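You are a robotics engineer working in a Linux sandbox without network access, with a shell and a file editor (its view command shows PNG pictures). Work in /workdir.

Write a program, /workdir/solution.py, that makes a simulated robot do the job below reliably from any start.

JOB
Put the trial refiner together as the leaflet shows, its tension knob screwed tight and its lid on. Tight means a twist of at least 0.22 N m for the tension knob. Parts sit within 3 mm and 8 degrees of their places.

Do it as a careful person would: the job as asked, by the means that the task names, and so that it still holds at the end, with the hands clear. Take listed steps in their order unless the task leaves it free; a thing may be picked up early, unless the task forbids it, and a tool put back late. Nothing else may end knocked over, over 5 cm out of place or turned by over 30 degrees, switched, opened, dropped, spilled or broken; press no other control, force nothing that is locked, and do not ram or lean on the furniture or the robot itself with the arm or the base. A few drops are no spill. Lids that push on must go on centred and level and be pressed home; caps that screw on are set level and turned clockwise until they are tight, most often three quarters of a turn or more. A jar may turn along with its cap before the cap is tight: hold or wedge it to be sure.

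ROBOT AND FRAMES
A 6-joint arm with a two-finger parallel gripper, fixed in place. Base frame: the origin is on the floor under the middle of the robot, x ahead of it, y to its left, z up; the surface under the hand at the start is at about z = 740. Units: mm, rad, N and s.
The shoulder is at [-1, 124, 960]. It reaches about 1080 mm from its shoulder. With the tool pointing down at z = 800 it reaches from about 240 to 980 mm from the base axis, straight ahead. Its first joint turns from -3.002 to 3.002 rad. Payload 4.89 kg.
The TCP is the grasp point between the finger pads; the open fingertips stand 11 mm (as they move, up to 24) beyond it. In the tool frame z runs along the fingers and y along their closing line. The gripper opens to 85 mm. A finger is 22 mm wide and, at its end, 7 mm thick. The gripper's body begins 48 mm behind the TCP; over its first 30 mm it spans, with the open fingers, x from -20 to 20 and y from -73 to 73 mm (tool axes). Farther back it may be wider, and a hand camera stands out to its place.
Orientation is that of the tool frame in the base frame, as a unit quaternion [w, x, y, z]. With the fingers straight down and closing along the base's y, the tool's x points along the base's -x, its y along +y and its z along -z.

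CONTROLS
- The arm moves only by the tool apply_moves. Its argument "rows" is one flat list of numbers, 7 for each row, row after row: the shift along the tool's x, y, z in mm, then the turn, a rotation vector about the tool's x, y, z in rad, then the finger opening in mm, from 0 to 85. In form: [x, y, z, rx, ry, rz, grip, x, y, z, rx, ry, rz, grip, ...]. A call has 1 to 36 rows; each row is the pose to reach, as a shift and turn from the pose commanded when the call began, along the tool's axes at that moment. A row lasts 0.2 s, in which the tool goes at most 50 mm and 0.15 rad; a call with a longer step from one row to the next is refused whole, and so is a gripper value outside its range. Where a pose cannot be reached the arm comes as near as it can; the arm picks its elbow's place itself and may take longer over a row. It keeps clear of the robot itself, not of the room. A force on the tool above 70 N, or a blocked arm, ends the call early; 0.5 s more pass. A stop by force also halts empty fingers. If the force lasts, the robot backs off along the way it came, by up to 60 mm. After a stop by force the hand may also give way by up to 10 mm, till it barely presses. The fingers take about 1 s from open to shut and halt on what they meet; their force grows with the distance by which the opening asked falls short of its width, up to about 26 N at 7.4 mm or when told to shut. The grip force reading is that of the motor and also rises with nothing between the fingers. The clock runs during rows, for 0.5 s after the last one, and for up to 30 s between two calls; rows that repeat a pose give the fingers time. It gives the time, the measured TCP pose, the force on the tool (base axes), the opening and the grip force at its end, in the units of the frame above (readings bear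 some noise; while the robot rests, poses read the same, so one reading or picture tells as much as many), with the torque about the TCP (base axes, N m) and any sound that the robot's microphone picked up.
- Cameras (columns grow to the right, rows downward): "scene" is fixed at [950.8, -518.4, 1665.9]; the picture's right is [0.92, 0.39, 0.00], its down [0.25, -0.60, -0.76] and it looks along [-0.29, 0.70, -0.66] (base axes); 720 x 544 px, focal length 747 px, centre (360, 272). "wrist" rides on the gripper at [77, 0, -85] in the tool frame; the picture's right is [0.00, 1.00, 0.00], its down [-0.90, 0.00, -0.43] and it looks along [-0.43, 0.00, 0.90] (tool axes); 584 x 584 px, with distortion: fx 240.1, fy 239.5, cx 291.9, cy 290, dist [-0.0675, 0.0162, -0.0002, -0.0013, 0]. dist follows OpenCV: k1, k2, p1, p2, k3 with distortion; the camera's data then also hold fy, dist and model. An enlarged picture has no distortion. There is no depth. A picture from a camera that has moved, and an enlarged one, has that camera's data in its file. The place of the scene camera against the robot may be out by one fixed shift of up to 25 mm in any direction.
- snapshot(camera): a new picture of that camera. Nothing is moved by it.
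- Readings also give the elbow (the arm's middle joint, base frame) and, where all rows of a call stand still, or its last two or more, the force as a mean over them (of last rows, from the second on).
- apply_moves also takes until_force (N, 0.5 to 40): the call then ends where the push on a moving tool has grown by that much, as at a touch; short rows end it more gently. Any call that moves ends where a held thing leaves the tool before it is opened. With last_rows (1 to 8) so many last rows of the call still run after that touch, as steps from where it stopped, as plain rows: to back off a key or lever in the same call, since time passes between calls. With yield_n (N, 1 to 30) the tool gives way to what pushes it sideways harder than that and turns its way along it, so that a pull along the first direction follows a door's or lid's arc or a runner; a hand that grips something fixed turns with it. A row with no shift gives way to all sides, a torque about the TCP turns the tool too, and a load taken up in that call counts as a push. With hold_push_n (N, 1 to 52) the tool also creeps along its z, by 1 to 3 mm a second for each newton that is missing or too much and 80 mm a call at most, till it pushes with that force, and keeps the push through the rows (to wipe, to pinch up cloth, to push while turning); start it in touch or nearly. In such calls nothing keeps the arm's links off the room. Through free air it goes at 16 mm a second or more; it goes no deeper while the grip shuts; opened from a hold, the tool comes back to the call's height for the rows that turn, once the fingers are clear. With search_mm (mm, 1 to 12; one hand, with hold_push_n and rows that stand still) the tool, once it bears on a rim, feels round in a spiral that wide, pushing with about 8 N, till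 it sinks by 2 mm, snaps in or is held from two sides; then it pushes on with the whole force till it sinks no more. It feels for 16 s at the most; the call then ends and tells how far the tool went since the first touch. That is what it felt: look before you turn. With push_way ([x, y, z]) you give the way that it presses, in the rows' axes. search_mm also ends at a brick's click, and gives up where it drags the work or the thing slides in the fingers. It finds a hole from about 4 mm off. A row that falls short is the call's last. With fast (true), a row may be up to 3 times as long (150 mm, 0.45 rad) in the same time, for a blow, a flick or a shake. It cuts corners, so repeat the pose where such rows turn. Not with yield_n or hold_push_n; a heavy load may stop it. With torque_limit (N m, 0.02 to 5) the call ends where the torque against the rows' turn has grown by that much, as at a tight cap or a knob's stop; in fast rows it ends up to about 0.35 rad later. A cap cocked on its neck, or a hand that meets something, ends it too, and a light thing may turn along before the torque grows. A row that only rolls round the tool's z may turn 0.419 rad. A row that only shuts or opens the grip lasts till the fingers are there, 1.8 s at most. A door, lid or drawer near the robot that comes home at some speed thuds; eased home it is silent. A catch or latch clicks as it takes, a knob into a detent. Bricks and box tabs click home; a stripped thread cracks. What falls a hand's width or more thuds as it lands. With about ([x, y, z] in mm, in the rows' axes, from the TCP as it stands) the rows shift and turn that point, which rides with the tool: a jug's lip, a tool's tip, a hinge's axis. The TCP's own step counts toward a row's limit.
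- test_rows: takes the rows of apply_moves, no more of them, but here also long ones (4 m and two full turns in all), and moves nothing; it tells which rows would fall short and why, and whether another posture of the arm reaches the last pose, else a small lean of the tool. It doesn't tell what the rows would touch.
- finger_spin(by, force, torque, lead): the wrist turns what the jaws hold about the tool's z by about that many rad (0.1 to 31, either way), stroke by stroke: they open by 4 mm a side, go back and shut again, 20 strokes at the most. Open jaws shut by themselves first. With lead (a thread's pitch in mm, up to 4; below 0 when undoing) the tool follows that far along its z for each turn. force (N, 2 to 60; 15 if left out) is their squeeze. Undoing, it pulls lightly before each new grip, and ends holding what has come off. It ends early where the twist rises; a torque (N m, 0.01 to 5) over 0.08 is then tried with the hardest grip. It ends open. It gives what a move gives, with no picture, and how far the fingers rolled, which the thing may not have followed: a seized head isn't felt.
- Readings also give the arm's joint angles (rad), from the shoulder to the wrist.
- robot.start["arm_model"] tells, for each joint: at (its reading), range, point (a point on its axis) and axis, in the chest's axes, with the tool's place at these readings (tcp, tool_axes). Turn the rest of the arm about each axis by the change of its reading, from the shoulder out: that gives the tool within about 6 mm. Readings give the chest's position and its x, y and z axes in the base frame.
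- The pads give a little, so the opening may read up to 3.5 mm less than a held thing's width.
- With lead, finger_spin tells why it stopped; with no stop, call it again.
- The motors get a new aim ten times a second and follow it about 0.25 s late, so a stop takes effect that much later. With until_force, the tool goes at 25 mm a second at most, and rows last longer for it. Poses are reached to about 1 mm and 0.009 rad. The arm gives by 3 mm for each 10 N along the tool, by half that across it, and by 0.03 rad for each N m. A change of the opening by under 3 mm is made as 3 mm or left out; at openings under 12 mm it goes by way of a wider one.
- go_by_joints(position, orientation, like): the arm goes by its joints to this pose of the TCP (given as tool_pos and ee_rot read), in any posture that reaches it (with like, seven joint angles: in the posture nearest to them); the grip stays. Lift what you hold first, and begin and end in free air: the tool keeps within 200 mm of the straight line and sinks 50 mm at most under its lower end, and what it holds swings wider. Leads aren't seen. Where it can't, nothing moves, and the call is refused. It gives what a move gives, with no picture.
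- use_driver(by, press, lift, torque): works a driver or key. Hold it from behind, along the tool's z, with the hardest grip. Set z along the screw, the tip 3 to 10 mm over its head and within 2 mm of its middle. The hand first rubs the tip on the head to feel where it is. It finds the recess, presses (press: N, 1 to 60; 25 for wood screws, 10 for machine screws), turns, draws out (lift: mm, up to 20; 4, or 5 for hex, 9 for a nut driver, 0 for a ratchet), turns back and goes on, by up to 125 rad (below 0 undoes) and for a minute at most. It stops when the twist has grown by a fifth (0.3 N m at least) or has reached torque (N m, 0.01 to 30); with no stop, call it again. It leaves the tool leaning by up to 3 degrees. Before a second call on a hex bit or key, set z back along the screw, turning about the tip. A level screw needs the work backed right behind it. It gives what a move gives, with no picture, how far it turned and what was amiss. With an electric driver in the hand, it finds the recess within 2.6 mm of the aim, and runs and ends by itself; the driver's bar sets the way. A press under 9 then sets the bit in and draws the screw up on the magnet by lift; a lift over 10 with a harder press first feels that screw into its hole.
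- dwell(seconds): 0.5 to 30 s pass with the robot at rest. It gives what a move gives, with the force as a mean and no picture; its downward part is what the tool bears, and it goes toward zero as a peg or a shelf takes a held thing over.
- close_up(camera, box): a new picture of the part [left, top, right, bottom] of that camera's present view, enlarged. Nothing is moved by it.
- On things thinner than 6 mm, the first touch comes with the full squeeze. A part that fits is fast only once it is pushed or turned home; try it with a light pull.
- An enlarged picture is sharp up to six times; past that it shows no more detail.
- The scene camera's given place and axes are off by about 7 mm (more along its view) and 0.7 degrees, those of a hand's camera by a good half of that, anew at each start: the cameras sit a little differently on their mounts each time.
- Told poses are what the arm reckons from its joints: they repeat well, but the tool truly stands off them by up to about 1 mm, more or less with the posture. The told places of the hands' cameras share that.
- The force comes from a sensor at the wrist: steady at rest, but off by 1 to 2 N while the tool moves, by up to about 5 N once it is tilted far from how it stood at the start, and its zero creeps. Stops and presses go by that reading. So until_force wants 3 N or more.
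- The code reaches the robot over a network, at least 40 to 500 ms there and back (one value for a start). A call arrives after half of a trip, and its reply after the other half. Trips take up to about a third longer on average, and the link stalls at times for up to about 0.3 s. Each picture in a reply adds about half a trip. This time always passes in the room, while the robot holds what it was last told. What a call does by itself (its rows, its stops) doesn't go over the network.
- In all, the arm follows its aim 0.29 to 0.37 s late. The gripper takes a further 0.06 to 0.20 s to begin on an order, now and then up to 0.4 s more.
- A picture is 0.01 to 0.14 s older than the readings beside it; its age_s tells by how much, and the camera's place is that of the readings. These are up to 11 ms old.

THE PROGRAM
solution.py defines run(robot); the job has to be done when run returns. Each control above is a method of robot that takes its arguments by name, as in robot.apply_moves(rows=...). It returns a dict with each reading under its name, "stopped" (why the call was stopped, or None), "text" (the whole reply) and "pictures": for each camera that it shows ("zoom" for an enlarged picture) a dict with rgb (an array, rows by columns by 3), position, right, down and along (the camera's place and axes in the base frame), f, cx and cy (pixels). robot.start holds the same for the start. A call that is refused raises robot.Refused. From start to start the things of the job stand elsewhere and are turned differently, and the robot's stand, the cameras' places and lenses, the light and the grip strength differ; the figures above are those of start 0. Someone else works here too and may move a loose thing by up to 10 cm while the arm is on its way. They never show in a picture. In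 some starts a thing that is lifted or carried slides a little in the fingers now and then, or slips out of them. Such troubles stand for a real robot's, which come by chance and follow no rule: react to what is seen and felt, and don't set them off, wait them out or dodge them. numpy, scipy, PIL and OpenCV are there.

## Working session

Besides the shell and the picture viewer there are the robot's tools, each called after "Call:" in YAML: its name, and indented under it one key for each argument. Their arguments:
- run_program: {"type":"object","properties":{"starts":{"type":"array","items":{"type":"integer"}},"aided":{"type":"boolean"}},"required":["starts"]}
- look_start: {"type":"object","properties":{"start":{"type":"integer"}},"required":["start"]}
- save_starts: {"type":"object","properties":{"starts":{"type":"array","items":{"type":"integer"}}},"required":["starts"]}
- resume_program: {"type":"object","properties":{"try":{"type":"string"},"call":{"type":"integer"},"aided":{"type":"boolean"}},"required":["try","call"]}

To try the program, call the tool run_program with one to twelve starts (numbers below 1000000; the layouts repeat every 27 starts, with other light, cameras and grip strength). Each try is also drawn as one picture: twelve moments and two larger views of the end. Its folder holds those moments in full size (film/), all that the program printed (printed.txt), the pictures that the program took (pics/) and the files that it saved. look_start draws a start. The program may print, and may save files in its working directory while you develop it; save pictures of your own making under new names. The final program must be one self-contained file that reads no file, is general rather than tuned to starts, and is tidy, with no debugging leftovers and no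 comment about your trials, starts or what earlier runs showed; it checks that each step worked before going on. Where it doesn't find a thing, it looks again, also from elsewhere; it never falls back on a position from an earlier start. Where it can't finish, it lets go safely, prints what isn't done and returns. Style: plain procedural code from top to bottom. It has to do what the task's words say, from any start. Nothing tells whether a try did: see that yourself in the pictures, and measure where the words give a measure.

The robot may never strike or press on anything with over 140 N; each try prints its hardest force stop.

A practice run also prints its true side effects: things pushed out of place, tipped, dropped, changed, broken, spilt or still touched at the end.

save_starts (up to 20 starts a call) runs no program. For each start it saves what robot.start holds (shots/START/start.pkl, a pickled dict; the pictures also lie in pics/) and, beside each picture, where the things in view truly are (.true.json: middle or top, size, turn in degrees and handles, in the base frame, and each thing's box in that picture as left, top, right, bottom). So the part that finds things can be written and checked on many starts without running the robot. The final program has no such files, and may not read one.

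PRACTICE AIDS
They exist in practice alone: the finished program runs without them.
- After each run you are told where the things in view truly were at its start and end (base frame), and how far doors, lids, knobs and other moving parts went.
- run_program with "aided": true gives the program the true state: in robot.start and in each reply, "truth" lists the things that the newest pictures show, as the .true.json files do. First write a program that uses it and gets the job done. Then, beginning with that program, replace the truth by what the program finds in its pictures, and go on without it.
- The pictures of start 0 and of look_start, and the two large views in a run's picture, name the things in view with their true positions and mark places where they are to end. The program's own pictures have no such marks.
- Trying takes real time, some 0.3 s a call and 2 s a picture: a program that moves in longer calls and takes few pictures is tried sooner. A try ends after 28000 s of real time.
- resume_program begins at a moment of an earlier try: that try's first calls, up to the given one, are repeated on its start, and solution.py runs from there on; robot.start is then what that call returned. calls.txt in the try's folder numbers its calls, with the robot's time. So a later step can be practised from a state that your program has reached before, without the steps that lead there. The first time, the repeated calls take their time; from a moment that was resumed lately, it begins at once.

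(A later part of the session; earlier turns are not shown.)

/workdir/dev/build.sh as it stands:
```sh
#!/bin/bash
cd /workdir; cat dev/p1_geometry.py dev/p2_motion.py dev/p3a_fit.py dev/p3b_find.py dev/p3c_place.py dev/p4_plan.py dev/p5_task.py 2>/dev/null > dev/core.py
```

```bash
cd /workdir; cat dev/p1_geometry.py dev/p2_motion.py
```

```text
"""Put the trial refiner together: drum, seal, carrier, rollers, wipers, block, spring, collar, knob, lid.

Poses are 4 x 4 matrices in the base frame, lengths are in mm. Each part has a model of boxes and
tubes, which serves both to measure it in the hand camera's pictures and to keep the hand clear of it.
"""
from functools import lru_cache

import cv2
import numpy as np
from numpy.linalg import inv, norm
from scipy.spatial.transform import Rotation

S = {}          # the robot, its last readings and what is known of the work place


class Trouble(Exception):
    """A step that cannot be finished."""


# ---------------------------------------------------------------- poses and shapes

def shift(x=0.0, y=0.0, z=0.0):
    pose = np.eye(4)
    pose[:3, 3] = x, y, z
    return pose


def turn(x=0.0, y=0.0, z=0.0):
    pose = np.eye(4)
    pose[:3, :3] = Rotation.from_rotvec([x, y, z]).as_matrix()
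    return pose


def from_row(row):
    return shift(*row[:3]) @ turn(*row[3:6])


def as_row(pose):
    return np.r_[pose[:3, 3], Rotation.from_matrix(pose[:3, :3]).as_rotvec()]


def put(pose, points):
    return np.asarray(points, float) @ pose[:3, :3].T + pose[:3, 3]


def unit(vector):
    return vector / (norm(vector, axis=-1, keepdims=True) + 1e-12)


def heading(vector):
    return np.arctan2(vector[1], vector[0])


def angle(a, b):
    return np.arccos(np.clip(np.dot(a, b), -1, 1))


def box(x0, x1, y0, y1, z0, z1):
    return 'box', ((x0 + x1) / 2, (y0 + y1) / 2, (z0 + z1) / 2), (abs(x1 - x0) / 2, abs(y1 - y0) / 2, abs(z1 - z0) / 2)


def tube(radius, bore, z0, z1, lobes=0.0):
    return 'tube', (0, 0, (z0 + z1) / 2), (radius, bore, (z1 - z0) / 2, lobes)


def distance(shape, points):
    """Signed distance from a shape to points in its frame."""
    best = np.full(points.shape[:-1], 1e3)
    for form, centre, size in shape:
        q = points - centre
        if form == 'box':
            d = np.abs(q) - size
        else:
            r = np.hypot(q[..., 0], q[..., 1])
            outer = size[0] + (size[3] * np.cos(6 * np.arctan2(q[..., 1], q[..., 0])) if size[3] else 0)
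            d = np.stack([np.maximum(r - outer, size[1] - r if size[1] else -1e3), np.abs(q[..., 2]) - size[2]], -1)
        best = np.minimum(best, norm(np.maximum(d, 0), axis=-1) + np.minimum(d.max(-1), 0))
    return best


def edges(shape, pitch, eye=None):
    """Middles and spans of short pieces of a shape's edges, with its tubes' outlines as seen from eye."""
    lines = []
    for form, centre, size in shape:
        if form == 'box':
            for axis in range(3):
                run = np.linspace(-1, 1, max(2, int(2 * size[axis] / pitch)) + 1)
                for a, b in ((-1, -1), (-1, 1), (1, -1), (1, 1)):
                    lines.append(centre + np.roll(np.c_[run, 0 * run + a, 0 * run + b], axis, 1) * size)
            continue
        for radius, lobes in ((size[0], size[3]), (size[1], 0)):
            if radius:
                t = np.linspace(0, 2 * np.pi, max(16, int(2 * np.pi * radius / pitch)) + 1)
                r = radius + lobes * np.cos(6 * t)
                lines += [centre + np.c_[r * np.cos(t), r * np.sin(t), 0 * t + z] for z in (-size[2], size[2])]
        if eye is None:
            sides = np.arange(8) * np.pi / 4
        else:
            spread = np.arccos(min(1, size[0] / (norm(eye[:2]) + 1e-9)))
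            sides = [] if size[3] else heading(eye) + np.array([spread, -spread])
        z = np.linspace(-size[2], size[2], max(2, int(2 * size[2] / pitch)) + 1)
        lines += [centre + np.c_[0 * z + size[0] * np.cos(t), 0 * z + size[0] * np.sin(t), z] for t in sides]
    return np.vstack([(l[1:] + l[:-1]) / 2 for l in lines]), np.vstack([l[1:] - l[:-1] for l in lines])


def carrier_shape():
    shape = []
    for s in (-1, 1):
        shape += [box(-71.7, 71.7, 32.2 * s, 39 * s, -9, 9), box(-8.7, 8.7, 79.5 * s, 84 * s, -9, 9),
                  box(7.5 * s, 14.5 * s, -12, 12, -9, 9), box(-7.5, 7.5, 4.9 * s, 12 * s, -9, 9),
                  box(63.6 * s, 71.7 * s, -5.7, 5.7, -9, -3), box(14.5 * s, 26.6 * s, -5.7, 5.7, -9, -3)]
        for t in (-1, 1):
            shape += [box(2.55 * t, 8.7 * t, 39 * s, 79.5 * s, -9, 9),
                      box(63.6 * s, 71.7 * s, 5.7 * t, 32.2 * t, -9, 8),
                      box(14.5 * s, 26.6 * s, 5.7 * t, 32.2 * t, -9, 8)]
    return shape


def board_shape():
    shape = [box(-135, 135, -55, 55, -4, 4)]
    for s in (-1, 1):
        shape += [box(x + 2.6 * s, x + 7.6 * s, -22, 22, 4, 19.7) for x in (60, 110)]
        shape += [box(x - 20, x + 20, 15.8 * s, 19.8 * s, 4, 7) for x in (-90, -5)]
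    return shape


# A part's frame lies in its middle, with z along its bore, its axle or (wiper) towards its head.
# The base's frame lies in the middle of its platter, with x along the spindle's flats.
SHAPES = {
    'base': [box(-99.4, 99.4, -99.4, 99.4, -59.6, -11.4), tube(69.6, 0, -8, 0), tube(8, 0, 0, 26),
             box(-7.1, 7.1, -4.5, 4.5, 26, 44), tube(4, 0, 44, 108)],
    'drum': [tube(93, 90.8, -38, 38.3), tube(90.8, 14, -38, -28), tube(14, 8.5, -38, -16)],
    'seal': [tube(15, 8.7, -3, 3)],
    'carrier': carrier_shape(),
    'roller': [tube(29.7, 0, -16.7, 16.7), tube(9, 0, -17.3, 17.3), tube(4.9, 0, -25.7, 25.7)],
    'wiper': [box(-7, 7, -18.5, 18.5, 8, 26), box(-2, 2, -18.5, 18.5, -26, 8)],
    'block': [box(-25, 25, -12, 12, -7, 7), tube(4.6, 0, -7.05, 7.05)],
    'spring': [tube(8.6, 6.3, -12.5, 12.2)],
    'collar': [tube(13, 4.5, -4, 4)],
    'knob': [tube(17.6, 0, 3.5, 15, 1.15), tube(9, 0, -15, 3.5)],
    'lid': [tube(94, 23.5, -8, -4), tube(27, 23.5, -4, 14)],
    'board': board_shape(),
    'leaflet': [box(-210, 210, -163, 163, -3, 0)],
}


def fingertip(opening):
    """How far the fingertips stand beyond the TCP."""
    return np.sqrt(57 ** 2 - (opening / 2 - 5) ** 2) - 32.3


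def hand_shape(opening):
    tip, y = fingertip(opening), opening / 2
    shape = [box(-20, 20, -24, 24, -105, -48), box(-20, 20, -43, 43, -105, -65), tube(40, 0, -290, -105),
             box(-55, -32, -13, 13, -123, -85), box(64, 98, -13, 13, -118, -86)]
    for s in (-1, 1):
        shape += [box(-11, 11, y * s, (y + 7) * s, tip - 37.5, tip),
                  box(-7.5, 7.5, (y + 7) * s, (y + 14) * s, tip - 37.5, tip - 6.5),
                  box(-15, 15, y * s, (y + 34) * s, tip - 58, tip - 37.5),
                  box(-19, 19, min(y, 20) * s, max(68, y + 34) * s, -100, tip - 58)]
    return shape


@lru_cache(maxsize=4096)
def piece_outline(piece):
    return edges([piece], 6)[0]


def outline(shape):
    return np.vstack([piece_outline(piece) for piece in shape])


def radius(shape):
    return norm(outline(shape), axis=1).max()


def clearance(shape, pose, things):
    """Least distance, up to 30 mm, between a shape at a pose and a list of (shape, pose)."""
    least = 30.0
    for other, place in things:
        for a, b, a_in_b in ((shape, other, inv(place) @ pose), (other, shape, inv(pose) @ place)):
            points, bounds = put(a_in_b, outline(a)), outline(b)
            points = points[((points > bounds.min(0) - least) & (points < bounds.max(0) + least)).all(1)]
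            least = distance(b, points).min(initial=least)
    return least

# ---------------------------------------------------------------- the arm

DOWN = turn(y=np.pi)
SHOULDER = np.array([60.0, 0.0, 960.0])
FULL_STRETCH = 808
ROLL_LIMIT = 2.88
SWING_LIMIT = -1.86
CAMERA = shift(77, 0, -84.5) @ turn(y=-0.4449) @ turn(z=np.pi / 2)


def wrist_axes(position, along):
    """The arm's stretch, and the axes of its first two wrist joints, for a TCP and a tool direction."""
    wrist = position - 242 * along - SHOULDER
    swing = heading(wrist) - np.arcsin(min(1, 134 / norm(wrist[:2])))
    side = np.array([-np.sin(swing), np.cos(swing), 0])
    out = unit(np.cross(along, side))
    return norm(wrist - 134 * side - 100 * out), side, out


def roll_of(pose):
    out = wrist_axes(pose[:3, 3], pose[:3, 2])[2]
    return np.arctan2(np.cross(pose[:3, 0], out) @ pose[:3, 2], -pose[:3, 0] @ out)


def rolled(position, along, roll):
    """The tool pose with this position and direction in which the last joint reads roll."""
    out = wrist_axes(position, along)[2]
    pose = shift(*position)
    pose[:3, :3] = np.c_[-out, np.cross(out, along), along]
    return pose @ turn(z=roll)


def way_into_reach(position, along):
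    """The direction in which a TCP has to move for the arm to reach it; zero if it does already."""
    stretch, side, _ = wrist_axes(position, along)
    wrist = (position - 242 * along - SHOULDER) * [1, 1, 0]
    if np.arctan2(-side[0], side[1]) < SWING_LIMIT:
        return side
    return unit(wrist) * (1 if norm(wrist) < 370 else -1 if stretch > FULL_STRETCH else 0)


def reachable(pose):
    side = wrist_axes(pose[:3, 3], pose[:3, 2])[1]
    return (not way_into_reach(pose[:3, 3], pose[:3, 2]).any()
            and abs(side @ pose[:3, 2]) < 0.87 and abs(roll_of(pose)) < ROLL_LIMIT)


def within_reach(pose):
    """The pose, shifted level until the arm reaches it."""
    position, along = pose[:3, 3], pose[:3, 2]
    for _ in range(200):
        way = way_into_reach(position, along)
        if not way.any():
            break
        position = position + 3 * way
    return rolled(position, along, roll_of(pose))


def wrist_clearance(pose, things):
    """Least distance between the arm's wrist joints and the things."""
    _, side, out = wrist_axes(pose[:3, 3], pose[:3, 2])
    joints = pose[:3, 3] - np.cumsum([242 * pose[:3, 2], 100 * out, 134 * side], 0)
    return min([joints[:, 2].min() - S['table']] + [distance(shape, put(inv(place), joints)).min() for shape, place in things]) - 66


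def between(start, goal, share):
    if share == 1:
        return goal
    position = start[:3, 3] + share * (goal[:3, 3] - start[:3, 3])
    along = unit(start[:3, 2] + share * (goal[:3, 2] - start[:3, 2]))
    pose = rolled(position, along, roll_of(start) + share * (roll_of(goal) - roll_of(start)))
    return within_reach(pose) if norm((goal - start)[:2, 3]) > 20 else pose


def read(reply):
    w, x, y, z = reply['ee_rot']
    S['tool'] = shift(*S['offset'] + reply['tool_pos']) @ turn(*Rotation.from_quat([x, y, z, w]).as_rotvec())
    S['width'] = reply['grip_width']
    S['reply'] = reply
    return reply


def send(poses, **options):
    """Run one call through these tool poses. Returns why it stopped early, or None."""
    rows = [[*as_row(inv(S['aim']) @ pose), S['grip']] for pose in poses]
    reply = read(S['robot'].apply_moves(rows=[float(v) for row in rows for v in row], **options))
    way = unit(poses[-1][:3, 3] - S['aim'][:3, 3])
    error = as_row(inv(poses[-1]) @ S['tool'])
    if 'hold_push_n' in options or norm(error[3:]) > 0.02:
        S['aim'] = S['tool']
    elif reply['stopped']:
        S['aim'] = shift(*way * (way @ (S['tool'] - poses[-1])[:3, 3])) @ poses[-1]
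    else:
        S['aim'] = poses[-1] @ from_row(error * (0.25 * way.any() if norm(error[:3]) < 1.5 else 1))
    return reply['stopped']


def path(start, goal, pace):
    """The poses of the rows that lead straight from start to goal, at most pace mm apart."""
    swing = abs(roll_of(goal) - roll_of(start)) + angle(start[:3, 2], goal[:3, 2])
    count = int(max(norm((goal - start)[:3, 3]) / pace, swing / 0.14)) + 1
    while count < 400:
        poses = [between(start, goal, (k + 1) / count) for k in range(count)]
        steps = np.array([as_row(inv(a) @ b) for a, b in zip([start] + poses, poses)])
        if norm(steps[:, :3], axis=1).max() < 48 and norm(steps[:, 3:], axis=1).max() < 0.14:
            return poses, 36 if swing < 2 else 18
        count += 1 + count // 8
    raise Trouble('the arm has no way to a pose')


def move(goal, pace=45, rest=0, **options):
    """Go straight to a pose and stand there for rest rows. Returns why it stopped early, or None."""
    for _ in range(8):
        poses, most = path(S['aim'], goal, pace)
        stopped = send(poses + [goal] * rest if len(poses) + rest <= most else poses[:most], **options)
        if stopped or len(poses) + rest <= most:
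            return stopped
    return 'the arm does not get there'


def set_grip(opening):
    S['grip'] = float(np.clip(opening, 0, 85))
    return send([S['aim']] * 4)
```

```bash
cd /workdir; cat dev/p3a_fit.py dev/p3b_find.py
```

```text
# ---------------------------------------------------------------- measuring in pictures

def adopt(picture):
    """Add the camera's pose, corrected as far as it is known, and the hand's place to a picture."""
    pose = np.eye(4)
    pose[:3] = np.c_[picture['right'], picture['down'], picture['along'], picture['position']]
    return dict(picture, pose=pose, tone=np.sqrt(picture['rgb'].astype(np.float32) + 10), hand=[])


def pixels(picture, points):
    q = put(inv(picture['pose']), points)
    return picture['f'] * q[..., :2] / np.maximum(q[..., 2:], 1) + [picture['cx'], picture['cy']]


def on_level(picture, pixel, level):
    """Where the ray through a pixel meets a level plane."""
    ray = picture['pose'][:3, :3] @ [pixel[0] - picture['cx'], pixel[1] - picture['cy'], picture['f']]
    return picture['pose'][:3, 3] + ray * (level - picture['pose'][2, 3]) / min(ray[2], -1)


def sample(image, spots):
    flat = spots.reshape(len(spots), -1, 2).astype(np.float32)
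    found = cv2.remap(image, flat, None, cv2.INTER_LINEAR, borderMode=cv2.BORDER_REPLICATE)
    return found.reshape(spots.shape[:-1] + image.shape[2:])


def visible_edges(picture, shape, pose, screens):
    """The pieces of a shape's edges that neither it, the hand nor the screens hide."""
    eye = picture['pose'][:3, 3]
    points, spans = edges(shape, np.clip(radius(shape) / 14, 1.5, 6), put(inv(pose), eye))
    keep = np.arange(len(points))
    for other, place in [(shape, pose)] + picture['hand'] + list(screens):
        start = put(inv(place) @ pose, points[keep])
        rays = start[:, None] + unit(put(inv(place), eye) - start)[:, None] * np.geomspace(0.8, 220, 44)[:, None]
        keep = keep[distance(other, rays).min(1) > (-0.15 if other is shape else 0.3)]
    return points[keep], spans[keep]


def nearest_edges(picture, points, spans, reach):
    """For each edge piece: the picture's normal to it, the way in mm to an edge within reach, and its weight."""
    middle = pixels(picture, points)
    along = pixels(picture, points + spans) - middle
    normal = unit(along[:, ::-1] * [1, -1])
    scale = picture['f'] / np.median(put(inv(picture['pose']), points)[:, 2])
    step = max(0.5, reach * scale / 10)
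    spots = (middle[:, None, None] + normal[:, None, None] * step * np.arange(-11, 12)[:, None, None]
             + along[:, None, None] * np.linspace(-0.5, 0.5, 5)[:, None])
    tones = sample(cv2.GaussianBlur(picture['tone'], (0, 0), max(0.7, 0.7 * step)), spots).mean(2)
    slope = norm(tones[:, 2:] - tones[:, :-2], axis=2)
    peak = (slope[:, 1:-1] >= slope[:, 2:]) & (slope[:, 1:-1] >= slope[:, :-2])
    best = np.argmax(slope[:, 1:-1] * peak * np.exp(-0.5 * (np.arange(-9, 10) / 6) ** 2), 1) + 1
    before, top, after = (slope[np.arange(len(best)), best + k] for k in (-1, 0, 1))
    way = (best - 10 + np.clip(0.5 * (before - after) / (before - 2 * top + after - 1e-6), -0.5, 0.5)) * step / scale
    inside = ((middle > 4) & (middle < np.array(picture['rgb'].shape[1::-1]) - 5)).all(1)
    usable = inside & (norm(along, axis=1) > 0.25 * scale * norm(spans, axis=1))
    return normal[usable], way[usable], (np.clip(top / 0.6 - 0.15, 0, 1) * peak.any(1))[usable], points[usable]


def fit(shape, pose, pictures, spread, reaches=(4, 2, 1), screens=(), axes=np.eye(3), calibrate=False):
    """Bring a shape's edges onto those in the pictures.

    spread tells how far the pose may be off, as shifts along and turns about the given axes. With calibrate
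    the hand camera's mount is corrected too. Returns the pose and the share of the edges that were found.
    """
    stiffness = 1 / np.r_[spread, np.array([8, 8, 15, 0.02, 0.02, 0.02]) * (1 if calibrate else 1e-6)] ** 2
    moved, support = np.zeros(12), 0.0
    for level, reach in enumerate(reaches):
        if level % 2 == 0:
            outlines = [visible_edges(picture, shape, pose, screens) for picture in pictures]
        for _ in range(2):
            rows, ways, weights = [], [], []
            for picture, (points, spans) in zip(pictures, outlines):
                if len(points) < 8:
                    continue
                normal, way, weight, points = nearest_edges(picture, put(pose, points), spans @ pose[:3, :3].T, reach)
                q = put(inv(picture['pose']), points)
                push = np.c_[normal, -(normal * q[:, :2]).sum(1) / q[:, 2]]
                world = push @ picture['pose'][:3, :3].T
                rows.append(np.c_[world @ axes, np.cross(points - pose[:3, 3], world) @ axes, -push, np.cross(push, q)])
                ways.append(way)
                weights.append(weight)
            if sum(map(len, ways)) < 8:
                return pose, 0.0
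            rows, ways, weights = np.vstack(rows), np.hstack(ways), np.hstack(weights)
            change = np.zeros(12)
            for width in reach * np.array([0.6, 0.4, 0.25, 0.15, 0.15]) + 0.1:
                trust = weights / (1 + ((ways - rows @ change) / width) ** 2) / (3 * width) ** 2
                change = np.linalg.solve(rows.T * trust @ rows + np.diag(stiffness),
                                         rows.T * trust @ ways - stiffness * moved)
            moved += change
            pose = shift(*pose[:3, 3] + axes @ change[:3]) @ turn(*axes @ change[3:6]) @ shift(*-pose[:3, 3]) @ pose
            support = np.mean(weights * (np.abs(ways - rows @ change) < 0.5))
            if calibrate:
                S['mount'] = S['mount'] @ from_row(change[6:])
                for picture in pictures:
                    picture['pose'] = picture['pose'] @ from_row(change[6:])
    return pose, support


# ---------------------------------------------------------------- recognising things

def silhouette(shape, project, size):
    """A mask of the shape, whose points project gives the pixels for."""
    mask = np.zeros(size, np.uint8)
    circle = np.array([[np.cos(t), np.sin(t), 0] for t in np.arange(24) * np.pi / 12])
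    corners = np.array([[x, y, z] for x in (-1, 1) for y in (-1, 1) for z in (-1, 1)])

    def filled(points):
        outline = cv2.convexHull(np.clip(16 * project(points), -1e6, 1e6).astype(np.int32))
        return cv2.fillConvexPoly(np.zeros(size, np.uint8), outline, 1, shift=4)

    for form, centre, extent in shape:
        if form == 'box':
            mask |= filled(centre + corners * extent)
        else:
            ends = np.add(centre, [[0, 0, extent[2]], [0, 0, -extent[2]]])
            hole = filled(ends[0] + circle * extent[1]) & filled(ends[1] + circle * extent[1]) if extent[1] else 0
            mask |= filled(np.vstack([end + circle * extent[0] for end in ends])) & (1 - hole)
    return mask


def ramp(value, none, full):
    return np.clip((value - none) / (full - none), 0, 1)


def blur(image, width):
    return cv2.GaussianBlur(image.astype(np.float32), (0, 0), width)


def tints(picture):
    """Log brightness, and log red and blue against green, of each pixel."""
    tone = np.log(blur(picture['rgb'], 0.8) + 8)
    return tone[..., 1], tone[..., ::2] - tone[..., 1:2]


def wood_near(picture, centre):
    """The table's tint in a ring round the base."""
    ring = [centre + [r * np.cos(t), r * np.sin(t), 0] for r in range(130, 200, 10) for t in np.arange(0, 6.28, 0.05)]
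    found = sample(tints(picture)[1], pixels(picture, np.array(ring)))
    found = found[norm(found - WOOD, axis=1) < 0.16]
    return np.median(found, 0) if len(found) > 20 else WOOD


def materials(picture):
    """How much each pixel looks like each material, judged against the table's colour."""
    if 'looks' not in picture:
        light, tint = tints(picture)
        wood = picture['wood']
        for _ in range(3):
            table = norm(tint - wood, axis=2) < 0.05
            wood = np.median(tint[table], 0) if table.mean() > 0.03 else wood
        red, blue = np.moveaxis(tint - wood, 2, 0)
        usual = np.median(light[table] if table.any() else light)
        light = light - usual - blur((light - usual) * table, 30) / (blur(table, 30) + 0.01)
        speck = max(3, 2.2 * picture['f'] / (picture['pose'][2, 3] - S['table']))
        grain = np.sqrt(blur((light - blur(light, speck)) ** 2, speck))
        plain = ramp(blue, 0.42, 0.32) * ramp(blue, -0.3, -0.15) * ramp(red, 0.2, 0.1)
        grey = plain * ramp(blue, 0.035, 0.09)
        free = 1 - sum(silhouette(shape, lambda p: pixels(picture, put(pose, p)), light.shape)
                       for shape, pose in picture['hand'])
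        looks = {'wood': ramp(np.abs(red + blue), 0.12, 0.06) * ramp(blue, 0.08, 0.04) * ramp(blue, -0.4, -0.3),
                 'red': ramp(red, 0.3, 0.5),
                 'blue': ramp(blue, 0.25, 0.42) * ramp(red, -0.12, -0.25),
                 'brass': ramp(blue, -0.3, -0.48) * ramp(red, 0.55, 0.4),
                 'beech': ramp(blue, -0.05, -0.11) * ramp(blue, -0.45, -0.33) * ramp(red, 0.05, 0.1) * ramp(red, 0.4, 0.3),
                 'dark': plain * ramp(light, -0.45, -0.7),
                 'grey': grey,
                 'clear': grey * ramp(np.abs(light + 0.12), 0.4, 0.25) * ramp(grain, 0.1, 0.05),
                 'steel': grey * np.maximum(ramp(light, -0.2, -0.35), ramp(grain, 0.05, 0.1)),
                 'mottled': grey * ramp(grain, 0.04, 0.08),
                 'paper': plain * ramp(blue, 0.03, 0.08) * ramp(light, -0.3, -0.1)}
        picture['looks'] = {name: (look * free).astype(np.float32) for name, look in looks.items()}
    return picture['looks']


WOOD = np.array([0.15, -0.26])
QUARTER = np.pi / 2

# What each thing looks like, and the ways it can lie: its middle's height, its tilt, and after how much
# of a turn about the vertical it looks the same again.
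LOOKS = {
    'base': ('red', [(70, 0, 90)]),
    'board': ('beech', [(4, 0, 360)]),
    'lid': ('clear', [(14, 0, 1)]),
    'drum': ('steel', [(38, 0, 1)]),
    'carrier': ('grey', [(9, 0, 180)]),
    'wiper': ('blue', [(6.2, 81, 360)]),
    'seal': ('red', [(3, 0, 1)]),
    'collar': ('brass', [(4, 0, 1)]),
    'roller': ('mottled', [(30, 90, 180), (26, 19, 360)]),
    'block': ('dark', [(7, 0, 180)]),
    'knob': ('dark', [(15, 0, 60)]),
    'spring': ('mottled', [(13, 0, 1)]),
}

# Further ways in which a part may lie once it has been disturbed.
TOPPLED = {'spring': [(9, 90, 180)], 'knob': [(13.7, 67, 360), (16.5, 90, 360), (15, 180, 60)]}


def resting(kind, step):
    """The poses in which a thing can lie on a level top at the origin, step degrees apart."""
    ways = LOOKS[kind][1] + (TOPPLED.get(kind, []) if kind in S['disturbed'] else [])
    return [shift(z=height) @ turn(z=np.radians(yaw)) @ turn(y=np.radians(tilt))
            for height, tilt, period in ways for yaw in range(0, period, step)]


def compare(kind, picture, spot, window, step):
    """Match a thing's silhouette, as it would look lying at spot, with the picture up to window mm from there.

    Returns for each resting pose a map of scores over the ground, and the width of the maps' cells.
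    """
    shape = [tube(93, 0, 37, 38)] if kind == 'drum' else SHAPES[kind]
    cell = np.clip(radius(shape) / 24, 0.7, 6)
    half, wide = int((1.6 * radius(shape) + 8) / cell), int(window / cell)
    eye, poses = picture['pose'][:3, 3] - spot, resting(kind, step)
    level = poses[0][2, 3]
    x, y = np.meshgrid(*2 * [cell * np.arange(-half - wide, half + wide + 1)])
    spots = pixels(picture, spot + np.dstack([x, y, 0 * x + level])).astype(np.float32)
    look, wood = (cv2.remap(materials(picture)[name], spots, None, cv2.INTER_LINEAR) for name in (LOOKS[kind][0], 'wood'))

    def ground(points):
        return (eye[:2] + (points - eye)[:, :2] * (level - eye[2]) / np.minimum(points[:, 2:] - eye[2], -1)) / cell + half

    maps = []
    for pose in poses:
        inner = silhouette(shape, lambda p: ground(put(pose, p)), (2 * half + 1,) * 2).astype(np.float32)
        band = (blur(inner, max(2.5, 3 / cell)) > 0.04) * (1 - inner)
        band /= band.sum() + 1
        score = cv2.matchTemplate(look, inner / (inner.sum() + 1) - band, cv2.TM_CCORR)
        maps.append(score * ramp(cv2.matchTemplate(wood, band, cv2.TM_CCORR), 0.1, 0.45))
    return poses, np.array(maps), cell


def sightings(kind, picture, spot, window, count):
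    """The likeliest places of a thing in a picture: a list of (score, poses), the best pose first."""
    _, maps, cell = compare(kind, picture, spot, window, 30)
    rough, found = maps.max(0), []
    for _ in range(count):
        _, score, _, peak = cv2.minMaxLoc(rough)
        if score < 0.15:
            break
        cv2.circle(rough, peak, int(radius(SHAPES[kind]) / cell), 0, -1)
        place = spot + np.r_[cell * (np.array(peak) - len(rough) // 2), 0]
        poses, maps, _ = compare(kind, picture, place, 6 + 0.2 * radius(SHAPES[kind]), 6)
        peaks = [cv2.minMaxLoc(scores)[1::2] for scores in maps]
        poses = [shift(*place) @ shift(*cell * (np.array(at) - len(maps[0]) // 2)) @ pose for (_, at), pose in zip(peaks, poses)]
        order = np.argsort([-score for score, _ in peaks])
        found.append((peaks[order[0]][0], [poses[k] for k in order if peaks[k][0] > 0.9 * peaks[order[0]][0] - 0.01]))
    return sorted(found, key=lambda sighting: -sighting[0])


def settle(kind, poses, pictures, screens):
    """The best fit to the pictures, out of those that begin at clearly different ones of these poses."""
    starts, results = [], []
    for pose in poses:
        if len(starts) < 6 and all(norm(as_row(inv(other) @ pose)[3:]) > 0.3 for other in starts):
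            starts.append(pose)
            loose = [([4, 4, 4, 0.15, 0.15, 0.1], 0.95)] if abs(pose[2, 2]) < 0.97 else []
            for spread, doubt in [([4, 4, 0.7, 0.004, 0.004, 0.1], 1)] + loose:
                fitted, support = fit(SHAPES[kind], pose, pictures, spread, (6, 4, 2.5, 1.5, 1), screens)
                results.append((support * doubt, fitted))
    return max(results, key=lambda result: result[0])
```

```bash
cd /workdir; cat dev/p4_plan.py; cat dev/hook.py; cat dev/sm.py dev/rp.py dev/mkres.py
```

```text
# ---------------------------------------------------------------- choosing grips

# Ways to take each part: the point between the pads, the closing line's turn from the part's y, the width there,
# how far the fingertips reach past the point, and the tool's leans about the closing line, the best ones first.
GRIPS = {
    'drum': [((0, 91.9, 21), 0, 4, (17,), (0,))],
    'seal': [((0, 0, 0), 0, 30, (1.5, 0), (0, 12, 24, 36))],
    'carrier': [((0, 0, 5.5), 0, 24, (3.5,), (0, 10))],
    'roller': [((0, 0, 0), 0, 60, (3,), (90, 105, 120, 135))],
    'wiper': [((0, 0, 20), 0, 37, (4, 2, 0, -2), (36, 45, 55, 66, 81, 96, 111, 126))],
    'block': [((0, 0, 0), 0, 24, (4, 1), (0, 15, 30, 45)), ((0, 0, 0), 90, 50, (4, 1), (0, 15, 30, 45))],
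    'spring': [((0, 0, 4), 0, 17, (5,), (0, 15, 30, 45))],
    'collar': [((0, 0, 0), 0, 26, (2.5, 0.5), (0, 12, 24, 36))],
    'knob': [((0, 0, 7), 90, 33, (5,), (0, 15, 30, 45))],
    'lid': [((0, 0, 7), 0, 54, (7, 4), (0, 12, 24, 36))],
}

# For each part: its middle's height over the platter when seated, the height over that at which it first
# meets the rest, and the greatest one from which it may be let go to slide home.
SEATS = {
    'drum': (38, 112, 2), 'seal': (25, 90, 23), 'carrier': (37, 84, 2), 'roller': (40, 72, 12), 'wiper': (38, 40, 26),
    'block': (53, 66, 4), 'spring': (73, 52, 4), 'collar': (90, 26, 4), 'knob': (116, 10, 0), 'lid': (84, 51, 0),
}


@lru_cache
def symmetries(kind):
    """The turns that leave a part looking the same."""
    step = {'roller': 10, 'knob': 60, 'carrier': 180, 'wiper': 180, 'block': 180}.get(kind, 15)
    spins = [turn(z=np.radians(spin)) for spin in range(0, 360, step)]
    return spins + [turn(x=np.pi) @ spin for spin in spins if kind in ('roller', 'spring')]


def grips(kind):
    """A list of (cost, tool pose in the part's frame, width), the cheapest first."""
    found = []
    for rank, (pinch, yaw, width, depths, leans) in enumerate(GRIPS[kind]):
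        for lean in leans:
            for side in (0, 5, -5, 8, -8) if lean else (0,):
                for shallow, depth in enumerate(depths):
                    pose = (shift(*pinch) @ turn(z=np.radians(yaw)) @ turn(y=-np.radians(lean)) @ DOWN
                            @ shift(side, 0, depth - fingertip(width)))
                    cost = rank + (lean - leans[0]) / 12 + side ** 2 / 60 + shallow
                    found += [(cost, pose, width), (cost, pose @ turn(z=np.pi), width)]
    return sorted(found, key=lambda grip: grip[0])


def surroundings(but=None):
    """All known things as (shape, pose), but for the one at the given pose."""
    things = [('base', S['base'])] + S['fixtures'] + S['fitted'] + S['loose']
    return [(SHAPES[kind], pose) for kind, pose in things if pose is not but]


def room_for(tool, opening, things):
    """The hand's and the wrist's least distance from the things; none if a fingertip would touch the table."""
    hand = hand_shape(opening)
    if put(tool, outline(hand))[:, 2].min() < S['table'] + 0.8:
        return 0.0
    return min(clearance(hand, tool, things), wrist_clearance(tool, things))


def cheapest(tools, openings, lift, things, limit):
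    """The cheapest of these tool poses that is clear of the things and in reach, also lifted, as (cost, pose)."""
    best = limit, None
    tools = [tool for tool in tools if tool[2, 2] < -0.5
             and all(reachable(pose) for pose in (tool, shift(z=lift) @ tool, tool @ shift(z=-40)))]
    costs = [0.25 * roll_of(tool) ** 2 + 6 * abs(tool[2, 1])
             + 2 * sum(norm(as_row(inv(failed) @ tool) / [20, 20, 20, 0.4, 0.4, 0.4]) < 1 for failed in S['failed'])
             for tool in tools]
    for k in np.argsort(costs):
        if costs[k] >= best[0]:
            break
        room = min(room_for(tools[k], opening, things) for opening in openings)
        if room > 0.8:
            room = min(room, room_for(tools[k] @ shift(z=-25), openings[0], things))
            cost = costs[k] + 0.6 * max(0, 6 - room)
            best = (cost, tools[k]) if room > 0.8 and cost < best[0] else best
    return best


def plan(kind, pose, goals, entry, drop, askew=(0,)):
    """The best grip for bringing a part from its pose to one of the goals, or None.

    With askew the pads may meet the part at these slants, which the squeeze takes out.
    """
    things, best, limit = surroundings(pose), None, 30
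    for cost, grip, width in grips(kind):
        if cost >= limit:
            break
        if kind == 'knob' and entry == SEATS[kind][1] and grip[2, 2] > -0.999:
            continue
        openings = width + {'drum': 20, 'knob': 15}.get(kind, 10), width
        tips = shift(z=fingertip(width))
        tools = [pose @ same @ grip @ tips @ turn(x=slant) @ inv(tips) for same in symmetries(kind) for slant in askew]
        first, take = cheapest(tools, openings, 20, things, limit - cost)
        if take is None:
            continue
        tools = [shift(z=drop) @ goal @ same @ grip for goal in goals for same in symmetries(kind)]
        second, give = cheapest(tools, (width + 6, width), entry - drop + 10, things, limit - cost - first)
        if give is not None:
            limit = cost + first + second
            best = dict(kind=kind, take=take, opening=openings[0], width=width, held=inv(grip), cost=limit,
                        goal=shift(z=-drop) @ give @ inv(grip))
    return best


def plan_move(kind, pose, seat):
    """A plan to seat a part or, where no grip serves, to lay it on a free spot from where one does."""
    direct = plan(kind, pose, [seat], *SEATS[kind][1:])
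    if direct:
        return dict(direct, seats=True)
    things, goals = surroundings(pose), []
    spots = [spot for spot in S['spots'] if clearance([tube(45, 0, 1, 40)], shift(*spot), things) > 20]
    for yaw in np.radians([0, 40, -40, 80, -80]):
        for spot in spots:
            goal = shift(*spot) @ turn(z=heading(SHOULDER - spot) + yaw) @ resting(kind, 360)[0]
            if len(goals) < 4 and plan(kind, goal, [seat], *SEATS[kind][1:]):
                goals.append(goal)
    relay = plan(kind, pose, goals, 20, 1) or plan(kind, pose, goals, 20, 1, (0.13, -0.13))
    return relay and dict(relay, seats=False)


# ---- dev only
import pickle, time, traceback
np.set_printoptions(precision=1, suppress=True, linewidth=200)
H = dict(truth=[], pics=[], states=[], out=open('log.txt', 'w'), t0=time.time(), n=0)
def note(*a):
    print('%4d %4.0f' % (H['n'], S['reply']['clock']), *a, file=H['out'], flush=True)
def tru(kind, p):
    c = [t for t in H['truth'] if t['name'].split()[-1] == kind]
    if not c: return '-'
    t = min(c, key=lambda t: norm(np.array(t['centre']) - p[:3, 3]))
    ax = 2 if kind in ('wiper', 'roller') and abs(p[2, 2]) < .7 else 0
    per = {'carrier': 180, 'block': 180, 'knob': 60, 'wiper': 180, 'roller': 180, 'base': 180}.get(kind, 1e-3)
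    dy = (np.degrees(heading(p[:, ax])) - t['yaw'] + 30 * (kind == 'knob') + per / 2) % per - per / 2
    return 'err %s dyaw %.0f tilt %.0f/%d' % (p[:3, 3] - t['centre'], dy, np.degrees(np.arccos(np.clip(p[2, 2], -1, 1))), t['tilt'])
class Spy:
    def __init__(self, r): self.r = r; self.start = r.start; self.Refused = r.Refused
    def __getattr__(self, name):
        def call(**k):
            H['n'] += 1
            r = getattr(self.r, name)(**k)
            if r.get('pictures') and r.get('truth'): H['truth'] = r['truth']
            if r.get('stopped'): note('   stop', name, r['stopped'].split('; the comm')[0].replace('the force on the tool changed by as much as was asked', 'guard')[:150], r['tool_pos'], r['ft_force'], r['grip_width'])
            for l in r['text'].split('\n'):
                if 'sound' in l or 'heard' in l or 'short' in l or 'search' in l or 'felt' in l: note('   text', l[:160])
            return r
        return call
def wrap(name, after):
    f = globals()[name]
    def g(*a, **k):
        r = f(*a, **k); after(r, *a, **k); return r
    globals()[name] = g
def keep(r, *a):
    import sys
    st = [f.name for f in traceback.extract_stack() if f.name not in ('g', 'keep', 'view', 'run', 'fit_part', 'close_views')]
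    H['pics'].append(dict({k: v for k, v in r.items() if k not in ('rgb', 'tone', 'looks')}, truth=H['truth'], label=st[-1], n=H['n'], tool=S['tool'], width=S['width'],
                          state=pickle.dumps({k: v for k, v in S.items() if k not in ('robot', 'reply')})))
wrap('look', keep)
wrap('measure_base', lambda r: note('base', tru('base', S['base']), 'mount', as_row(S['mount'])[:3], np.degrees(as_row(S['mount'])[3:])))
wrap('survey', lambda r, *a: note('survey', *['%s(%d,%d)' % (k, *p[:2, 3]) for k, p in S['fixtures'] + S['loose']]))
wrap('measure', lambda r, k, g: note(k, 'measured', r and '%.2f %s moved %d' % (r[2], tru(k, r[0]), norm((r[0] - g)[:2, 3]))))
wrap('plan_move', lambda r, k, *a: note('  plan', r and 'seats=%d cost %.1f lean %.0f' % (r['seats'], r['cost'], np.degrees(np.arccos(-r['take'][2, 2])))))
wrap('grasp', lambda r, *a: note('  picked', S['held']['reading'], S['width']))
_regauge = regauge
def regauge():
    before = S['held']['held']; _regauge(); d = S['held']['held']
    note('  in hand', (d - before)[:3, 3], np.degrees(as_row(d @ inv(before))[3:]), tru(S['held']['kind'], S['tool'] @ d))
wrap('follow_carrier', lambda r, g: note('  follow %.1f' % np.degrees(heading((inv(S['base']) @ fitted('carrier')[0])[:, 0])), tru('carrier', fitted('carrier')[0]), *['%s %d' % (t['name'][-7:], t['yaw']) for t in H['truth'] if len(S['fitted']) > 10 and t['name'][-4:] in ('knob', 'rier', 'base')]))
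wrap('twist_home', lambda r: note('  twist %.2f' % r))
wrap('is_seated', lambda r, k, l: r or note('NOT SEATED', k))
wrap('press', lambda r, k: note('  pressed', k))
wrap('lower', lambda r, g, *a, **k: note('  lowered to %.1f' % height_over(g)))
wrap('push', lambda r, *a, **k: note('  pushed %.1f' % (S['tool'][2, 3] - S['base'][2, 3]), k, S['reply']['ft_force']))
wrap('measure_on_refiner', lambda r, k, s, *a: note('  seen', k, *(['%.2f' % r[2], (r[0] - s)[:3, 3], np.degrees(as_row(inv(s) @ r[0])[3:])] if r else ['NONE']), '| seat', tru(k, s)))
_recover = recover
def recover(*a):
    note('TROUBLE', traceback.format_exc().strip().split('\n')[-1][:200]); return _recover(*a)
_run = run
def run(robot):
    try: _run(Spy(robot))
    except Exception: note(traceback.format_exc()); print(traceback.format_exc()[-300:])
    finally:
        note('end; real %.0f s, cpu %.0f s' % (time.time() - H['t0'], time.process_time())); pickle.dump(H['pics'], open('pics.pkl', 'wb'))
import sys,glob,re
# summary of logs: sm.py 023 [pattern]
pat=sys.argv[2] if len(sys.argv)>2 else 'TROUBLE|Traceback|Error|text|end;'
for f in sorted(glob.glob('/workdir/runs/%s*/log.txt'%sys.argv[1])):
    print('==',f.split('/')[-2])
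    for l in open(f):
        if re.search(pat,l): print(re.sub(' +',' ',l.rstrip().replace('<run_path>.Trouble: ',''))[:int(sys.argv[3]) if len(sys.argv)>3 else 170])
import sys; sys.path.insert(0,'/workdir/dev')
from core import *
import pickle,glob,time
np.set_printoptions(precision=2,suppress=True,linewidth=190)
def load(run):
    run=glob.glob('/workdir/runs/'+run)[0]; P=pickle.load(open(run+'/pics.pkl','rb')); files=sorted(glob.glob(run+'/pics/*zoom.png'))
    for p,f in zip(P,files): p['file']=f
    return P
def use(p):
    S.update(pickle.loads(p['state'])); p=dict(p); p['rgb']=cv2.imread(p['file'])[:,:,::-1].copy(); p['tone']=np.sqrt(p['rgb'].astype(np.float32)+10); return p
def truth(p,kind,near):
    c=[t for t in p['truth'] if t['name'].split()[-1]==kind]
    return min(c,key=lambda t:norm(t['centre']-near)) if c else None
def draw(p,items,size=380,txt='',zoom=None):
    im=p['rgb'][:,:,::-1].copy(); c,h=np.array([292,292.]),292
    if zoom is not None: c=pixels(p,zoom[0]); h=zoom[1]*p['f']/put(inv(p['pose']),zoom[0])[2]
    k=size/2/h; im=cv2.warpAffine(im,np.array([[k,0,size/2-k*c[0]],[0,k,size/2-k*c[1]]]),(size,size))
    for (shape,T),col in zip(items,[(0,255,0),(0,0,255),(255,0,255),(255,255,0)]*5):
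        pts,_=visible_edges(dict(p,hand=[]),shape,T,())
        for u in (pixels(p,put(T,pts))-c)*k+size/2: cv2.circle(im,(int(u[0]*8),int(u[1]*8)),6,col,-1,cv2.LINE_AA,3)
    cv2.putText(im,txt,(3,12),0,0.45,(0,255,255)); return im
def sheet(tiles,cols=4):
    tiles=tiles+[tiles[0]*0]*(-len(tiles)%cols); cv2.imwrite('/tmp/m.png',np.vstack([np.hstack(tiles[i:i+cols]) for i in range(0,len(tiles),cols)]))
# mkres.py RUN N 'code': solution.py that restores the state of the last picture up to call N and runs code
import sys,pickle,base64,subprocess
run,n,code=sys.argv[1],int(sys.argv[2]),sys.argv[3]
subprocess.run('/workdir/dev/build.sh')
p=[p for p in pickle.load(open('/workdir/runs/%s/pics.pkl'%run,'rb')) if p['n']<=n][-1]; print(p['n'],p['label'])
body='\n'.join('    '+l for l in code.split('\n'))
open('/workdir/solution.py','w').write(open('/workdir/dev/core.py').read()+'''
import pickle, base64
def run(robot):
    S.update(twist=0.0, disturbed=set()); S.update(pickle.loads(base64.b64decode(%r)), robot=robot); H['n'] = %d
    robot.start['pictures']['wrist'] = dict(f=240.1, cx=291.9, cy=290., dist=[-0.0675]) | robot.start['pictures'].get('wrist', {})
    read(robot.start)
%s
'''%(base64.b64encode(p['state']),n,body)+open('/workdir/dev/hook.py').read())
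```

```bash
cd /workdir; cat dev/p3c_place.py | head -90; grep -n "" runs/028_start125/log.txt | cut -c1-190 | head -40
```

```text
def shown(picture, look, points):
    """How much the picture looks like a material at points; nothing outside it."""
    spots = pixels(picture, points).astype(np.float32)
    return cv2.remap(look, spots, None, cv2.INTER_LINEAR)


def red_patches(picture):
    """The middles of a picture's large red patches, taken to lie at the height of the base, the largest first."""
    _, _, stats, middles = cv2.connectedComponentsWithStats(
        cv2.morphologyEx((materials(picture)['red'] > 0.5).astype(np.uint8), cv2.MORPH_CLOSE, np.ones((7, 7))))
    places = [on_level(picture, middles[k], S['table'] + 50) for k in 1 + np.argsort(-stats[1:, 4]) if stats[k, 4] > 500]
    return [place for place in places if 400 < norm((place - SHOULDER)[:2]) < 1000][:2]


def vent_contrast(pose, pictures):
    """How strongly the stripes of the vents show on the faces across the pose's x."""
    best = 0.0
    for picture in pictures:
        eye = put(inv(pose), picture['pose'][:3, 3])
        if abs(eye[0]) > 135:
            stripes = np.array([[[100 * np.sign(eye[0]), 7.1 * k, z] for z in range(-48, -27, 3)] for k in range(-9, 10)])
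            red = shown(picture, tints(picture)[1][..., 0], put(pose, stripes)).mean(1)
            best = max(best, np.median((red[:-1:2] + red[2::2]) / 2 - red[1::2]))
    return best


def leaflet_in(pictures):
    """The leaflet's pose: paper inside the lower part of its border, and table outside."""
    x, y = np.linspace(-200, 200, 24), np.linspace(-155, -30, 8)
    border = np.vstack([np.c_[x, 0 * x - 163], np.c_[0 * y - 210, y], np.c_[0 * y + 210, y]])
    inward = np.repeat([[0, 1], [1, 0], [-1, 0]], [24, 8, 8], 0)
    standing = shift(z=133) @ turn(z=-QUARTER) @ turn(x=np.radians(54))
    best = shift(*S['base'][:2, 3], S['table']) @ turn(z=heading(S['base'][:, 3])) @ shift(x=330)
    for step, count, swing in ((16, 16, 0.07), (5, 5, 0.02), (2, 4, 0.007)):
        steps = np.arange(-count, count + 1)
        moves = np.array([[a, b, 0] for a in step * steps for b in step * steps])
        scores = []
        for yaw in swing * steps[np.abs(steps) < 9]:
            score = 0
            for side in (1, -1):
                probes = put(turn(z=yaw) @ standing, np.c_[border + side * (step + 1) * inward, 0 * border[:, 0]])
                score += side * sum(shown(picture, blur(materials(picture)['paper'] - materials(picture)['wood'], step / 4),
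                                          put(best, moves[:, None] + probes)).mean(1) for picture in pictures)
            scores.append((score.max(), best @ shift(*moves[score.argmax()]) @ turn(z=yaw)))
        score, best = max(scores, key=lambda entry: entry[0])
    return score, best @ standing
1:  18   29 base err [  0.3   0.7 -18.9] dyaw -1 tilt 0/0 mount [-6.2  2.4 -4.2] [0.4 0.2 0.3]
2:  37   64 survey leaflet(662,-865) board(332,-813) lid(746,-466) drum(563,-331) carrier(270,-633) wiper(439,-823) wiper(347,-891) seal(840,-321) collar(82,-656) roller(382,-490) roller(197
3:  41   90 drum measured 0.58 err [-0.1 -0.  -0.1] dyaw -0 tilt 0/0 moved 1
4:  41   90   plan seats=1 cost 0.0 lean 0
5:  48  105   picked 3.9 3.9
6:  50  107    stop apply_moves stopped in row 4: the held thing left the tool [607.6, -252.6, 933.9] [1.1, -0.3, 0.4] 0.0
7:  50  109 TROUBLE <run_path>.Trouble: it has slipped out of the fingers
8:  57  122 drum measured 0.62 err [-0.8  0.5  0.2] dyaw 0 tilt 0/0 moved 4
9:  57  122   plan seats=1 cost 0.0 lean 0
10:  63  136   picked 3.9 3.9
11:  67  144   in hand [-0.  -0.2  0.1] [-0.1  0.3  0. ] err [ -0.  -30.3  44.9] dyaw -0 tilt 1/20
12:  69  146    stop apply_moves stopped in row 5: guard [587.8, -542.6, 982.2] [3.6, 7.0, -3.6] 10.9
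13:  70  156   pushed 121.4 {'search_mm': 3} [1.3, 0.6, -4.4]
14:  71  156    stop apply_moves stopped in row 8: it sank and bears again, or is held from two sides [597.4, -535.0, 897.7] [1.2, 0.7, -3.7] 4.7
15:  71  165   pushed 87.7 {'search_mm': 3} [1.2, 0.7, -3.7]
16:  72  165    stop apply_moves stopped in row 8: it sank and bears again, or is held from two sides [599.3, -533.0, 892.2] [1.6, 0.7, -3.4] 4.3
17:  72  168   pushed 82.2 {'search_mm': 3} [1.6, 0.7, -3.4]
18:  73  168    stop apply_moves stopped in row 13: the held thing left the tool [598.6, -533.8, 991.8] [0.8, 0.7, 0.7] 0.0
19:  73  172 TROUBLE <run_path>.Trouble: it has slipped out of the fingers
20:  80  186   seen drum NONE | seat err [-71.7 -75.3  37.1] dyaw -0 tilt 0/24
21:  80  186 NOT SEATED drum
22:  96  213 survey leaflet(662,-865) board(332,-813) lid(746,-464) drum(605,-546) carrier(246,-642) wiper(449,-834) wiper(335,-922) seal(840,-321) collar(82,-656) roller(378,-477) roller(19
23: 110  264 drum measured None
24: 127  295 survey leaflet(662,-865) board(332,-813) lid(747,-466) drum(603,-526) carrier(246,-640) wiper(445,-836) wiper(335,-922) seal(839,-321) collar(81,-655) roller(378,-476) roller(19
25: 141  348 drum measured None
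26: 157  376 survey leaflet(662,-865) board(332,-813) lid(749,-467) drum(438,-671) carrier(245,-640) wiper(445,-833) wiper(332,-924) seal(839,-321) collar(82,-655) roller(379,-477) roller(19
27: 169  419 drum measured None
28: 169  419 TROUBLE <run_path>.Trouble: the drum could not be found or fitted
29: 171  423 end; real 849 s, cpu 86 s
```

```bash
cd /workdir; python3 dev/sm.py 028 'in hand' 130 | awk '/==/{print; next} {print}' | grep -v 'in hand \[ *-\?0\. *-\?0\. *-\?0\. *\] \[ *-\?0\. *-\?0\. *-\?0\. *\]' | head -70; cat dev/t15.py
```

```text
== 028_start108
 52 123 in hand [ 0.1 -1.1 0.4] [ 0.9 -0.1 -0. ] err [1.1 0.6 1.2] dyaw 0 tilt 1/1
 315 787 in hand [2.1 0. 3. ] [-0.1 15.7 0.1] err [-1.7 2.6 0.9] dyaw -1 tilt 16/7
== 028_start110
 51 108 in hand [-0.6 -0.9 0.4] [ 1. -0.2 -0. ] err [ 1.2 -0.1 0.3] dyaw 0 tilt 1/1
== 028_start112
 52 122 in hand [-0.3 1.2 1. ] [-1. -0.3 -0. ] err [-1.3 0.2 1.2] dyaw -0 tilt 1/1
 152 381 in hand [-0.6 0.3 5.6] [0. 1.4 0.6] err [-1.2 -1.7 0.8] dyaw -1 tilt 89/1
 205 528 in hand [6.4 0.5 6.4] [-0.2 5.3 0.5] err [-0.4 -0.1 1.2] dyaw -0 tilt 5/5
== 028_start116
 52 128 in hand [-2.4 0.9 1.6] [-1.3 -0.5 0. ] err [ 0. -0.4 0.8] dyaw -0 tilt 2/2
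== 028_start117
 51 125 in hand [-0.5 1.6 7.7] [-1.9 0.2 -0. ] err [0.8 0.4 0.5] dyaw 0 tilt 2/2
 195 541 in hand [ 8.2 -0.1 -1.8] [-0.1 18.2 -0.3] err [-2.2 -7.2 3.2] dyaw 1 tilt 63/79
== 028_start121
 52 107 in hand [1. 1. 1.1] [-1. -0. 0.] err [ 0.1 -0.8 -0.1] dyaw 0 tilt 1/1
== 028_start122
 52 111 in hand [-0.7 1. 0.8] [-1.2 -0.3 -0. ] err [ 0.2 -1.9 0. ] dyaw 0 tilt 1/1
== 028_start123
 52 122 in hand [-1.2 0.8 0.9] [-1.2 -0.2 -0. ] err [-0.8 -1.5 0.9] dyaw 0 tilt 1/1
== 028_start125
 67 144 in hand [-0. -0.2 0.1] [-0.1 0.3 0. ] err [ -0. -30.3 44.9] dyaw -0 tilt 1/20
== 028_start127
 52 116 in hand [0.1 0.5 0.8] [-1. -0.7 -0. ] err [ 1.2 -0.7 0.5] dyaw -0 tilt 1/1
== 028_start128
 51 114 in hand [-1.5 0.8 1.1] [-1. -0.2 -0. ] err [ 0.1 -1.8 0.5] dyaw 0 tilt 1/1
 235 616 in hand [-0.6 0. 2.6] [-0.2 6. 0.4] err [ 1.4 -3.4 -2. ] dyaw 1 tilt 75/80
== 028_start131
 52 111 in hand [-1.1 0.6 1.1] [-1.2 -0.5 -0. ] err [0.2 0.5 0.5] dyaw -0 tilt 1/1
 235 546 in hand [-2.3 -0.2 1.4] [0.1 4.2 0.1] err [1.2 0.2 0.1] dyaw 2 tilt 4/3
from rp import *
import core
for run in sorted(glob.glob('/workdir/runs/028*')+glob.glob('/workdir/runs/023*')):
    A=load(run.split('/')[-1]); out=[]; seen=[]
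    for a,b in zip(A,A[1:]):
        if a['label']!='measure' or b['label']!='measure' or b['n']-a['n']>5: continue
        st=pickle.loads(b['state'])
        if len(st['fitted']) not in (5,6): continue
        pics=[use(a),use(b)]; S.setdefault('disturbed',set()); aim=on_level(pics[1],np.array([292,292]),S['table']+6); t=truth(pics[1],'wiper',aim)
        if t is None or norm(t['centre']-aim)>25 or any(norm(t['centre']-c)<3 for c in seen): continue
        c=np.array(t['centre']); seen.append(c); sg=sightings('wiper',pics[0],ground(c),20,1)
        if not sg: continue
        guess=min((p for k,p in S['loose'] if k=='wiper'),key=lambda p:norm(p[:3,3]-c)); scr=near(c,guess); R=[[],[]]; starts=[]
        for pose in sg[0][1]:
            if len(starts)<6 and all(norm(as_row(inv(o)@pose)[3:])>.3 for o in starts):
                starts.append(pose)
                for k,sp in enumerate(([4,4,.1,.004,.004,.1],[4,4,4,.15,.15,.1])): R[k].append(fit(SHAPES['wiper'],pose,pics,sp,(6,4,2.5,1.5,1),scr))
        lv,lo=[max(r,key=lambda x:x[1]) for r in R]
        room=clearance([tube(30,0,3,5)],shift(*ground(c)),surroundings(guess))
        out.append('t%d z%d room%.0f: %.2f/%.2f(%.0f)'%(t['tilt'],c[2],room,lv[1],lo[1],np.degrees(np.arccos(lo[0][2,2]))))
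    print(run[-3:],' | '.join(out))
```

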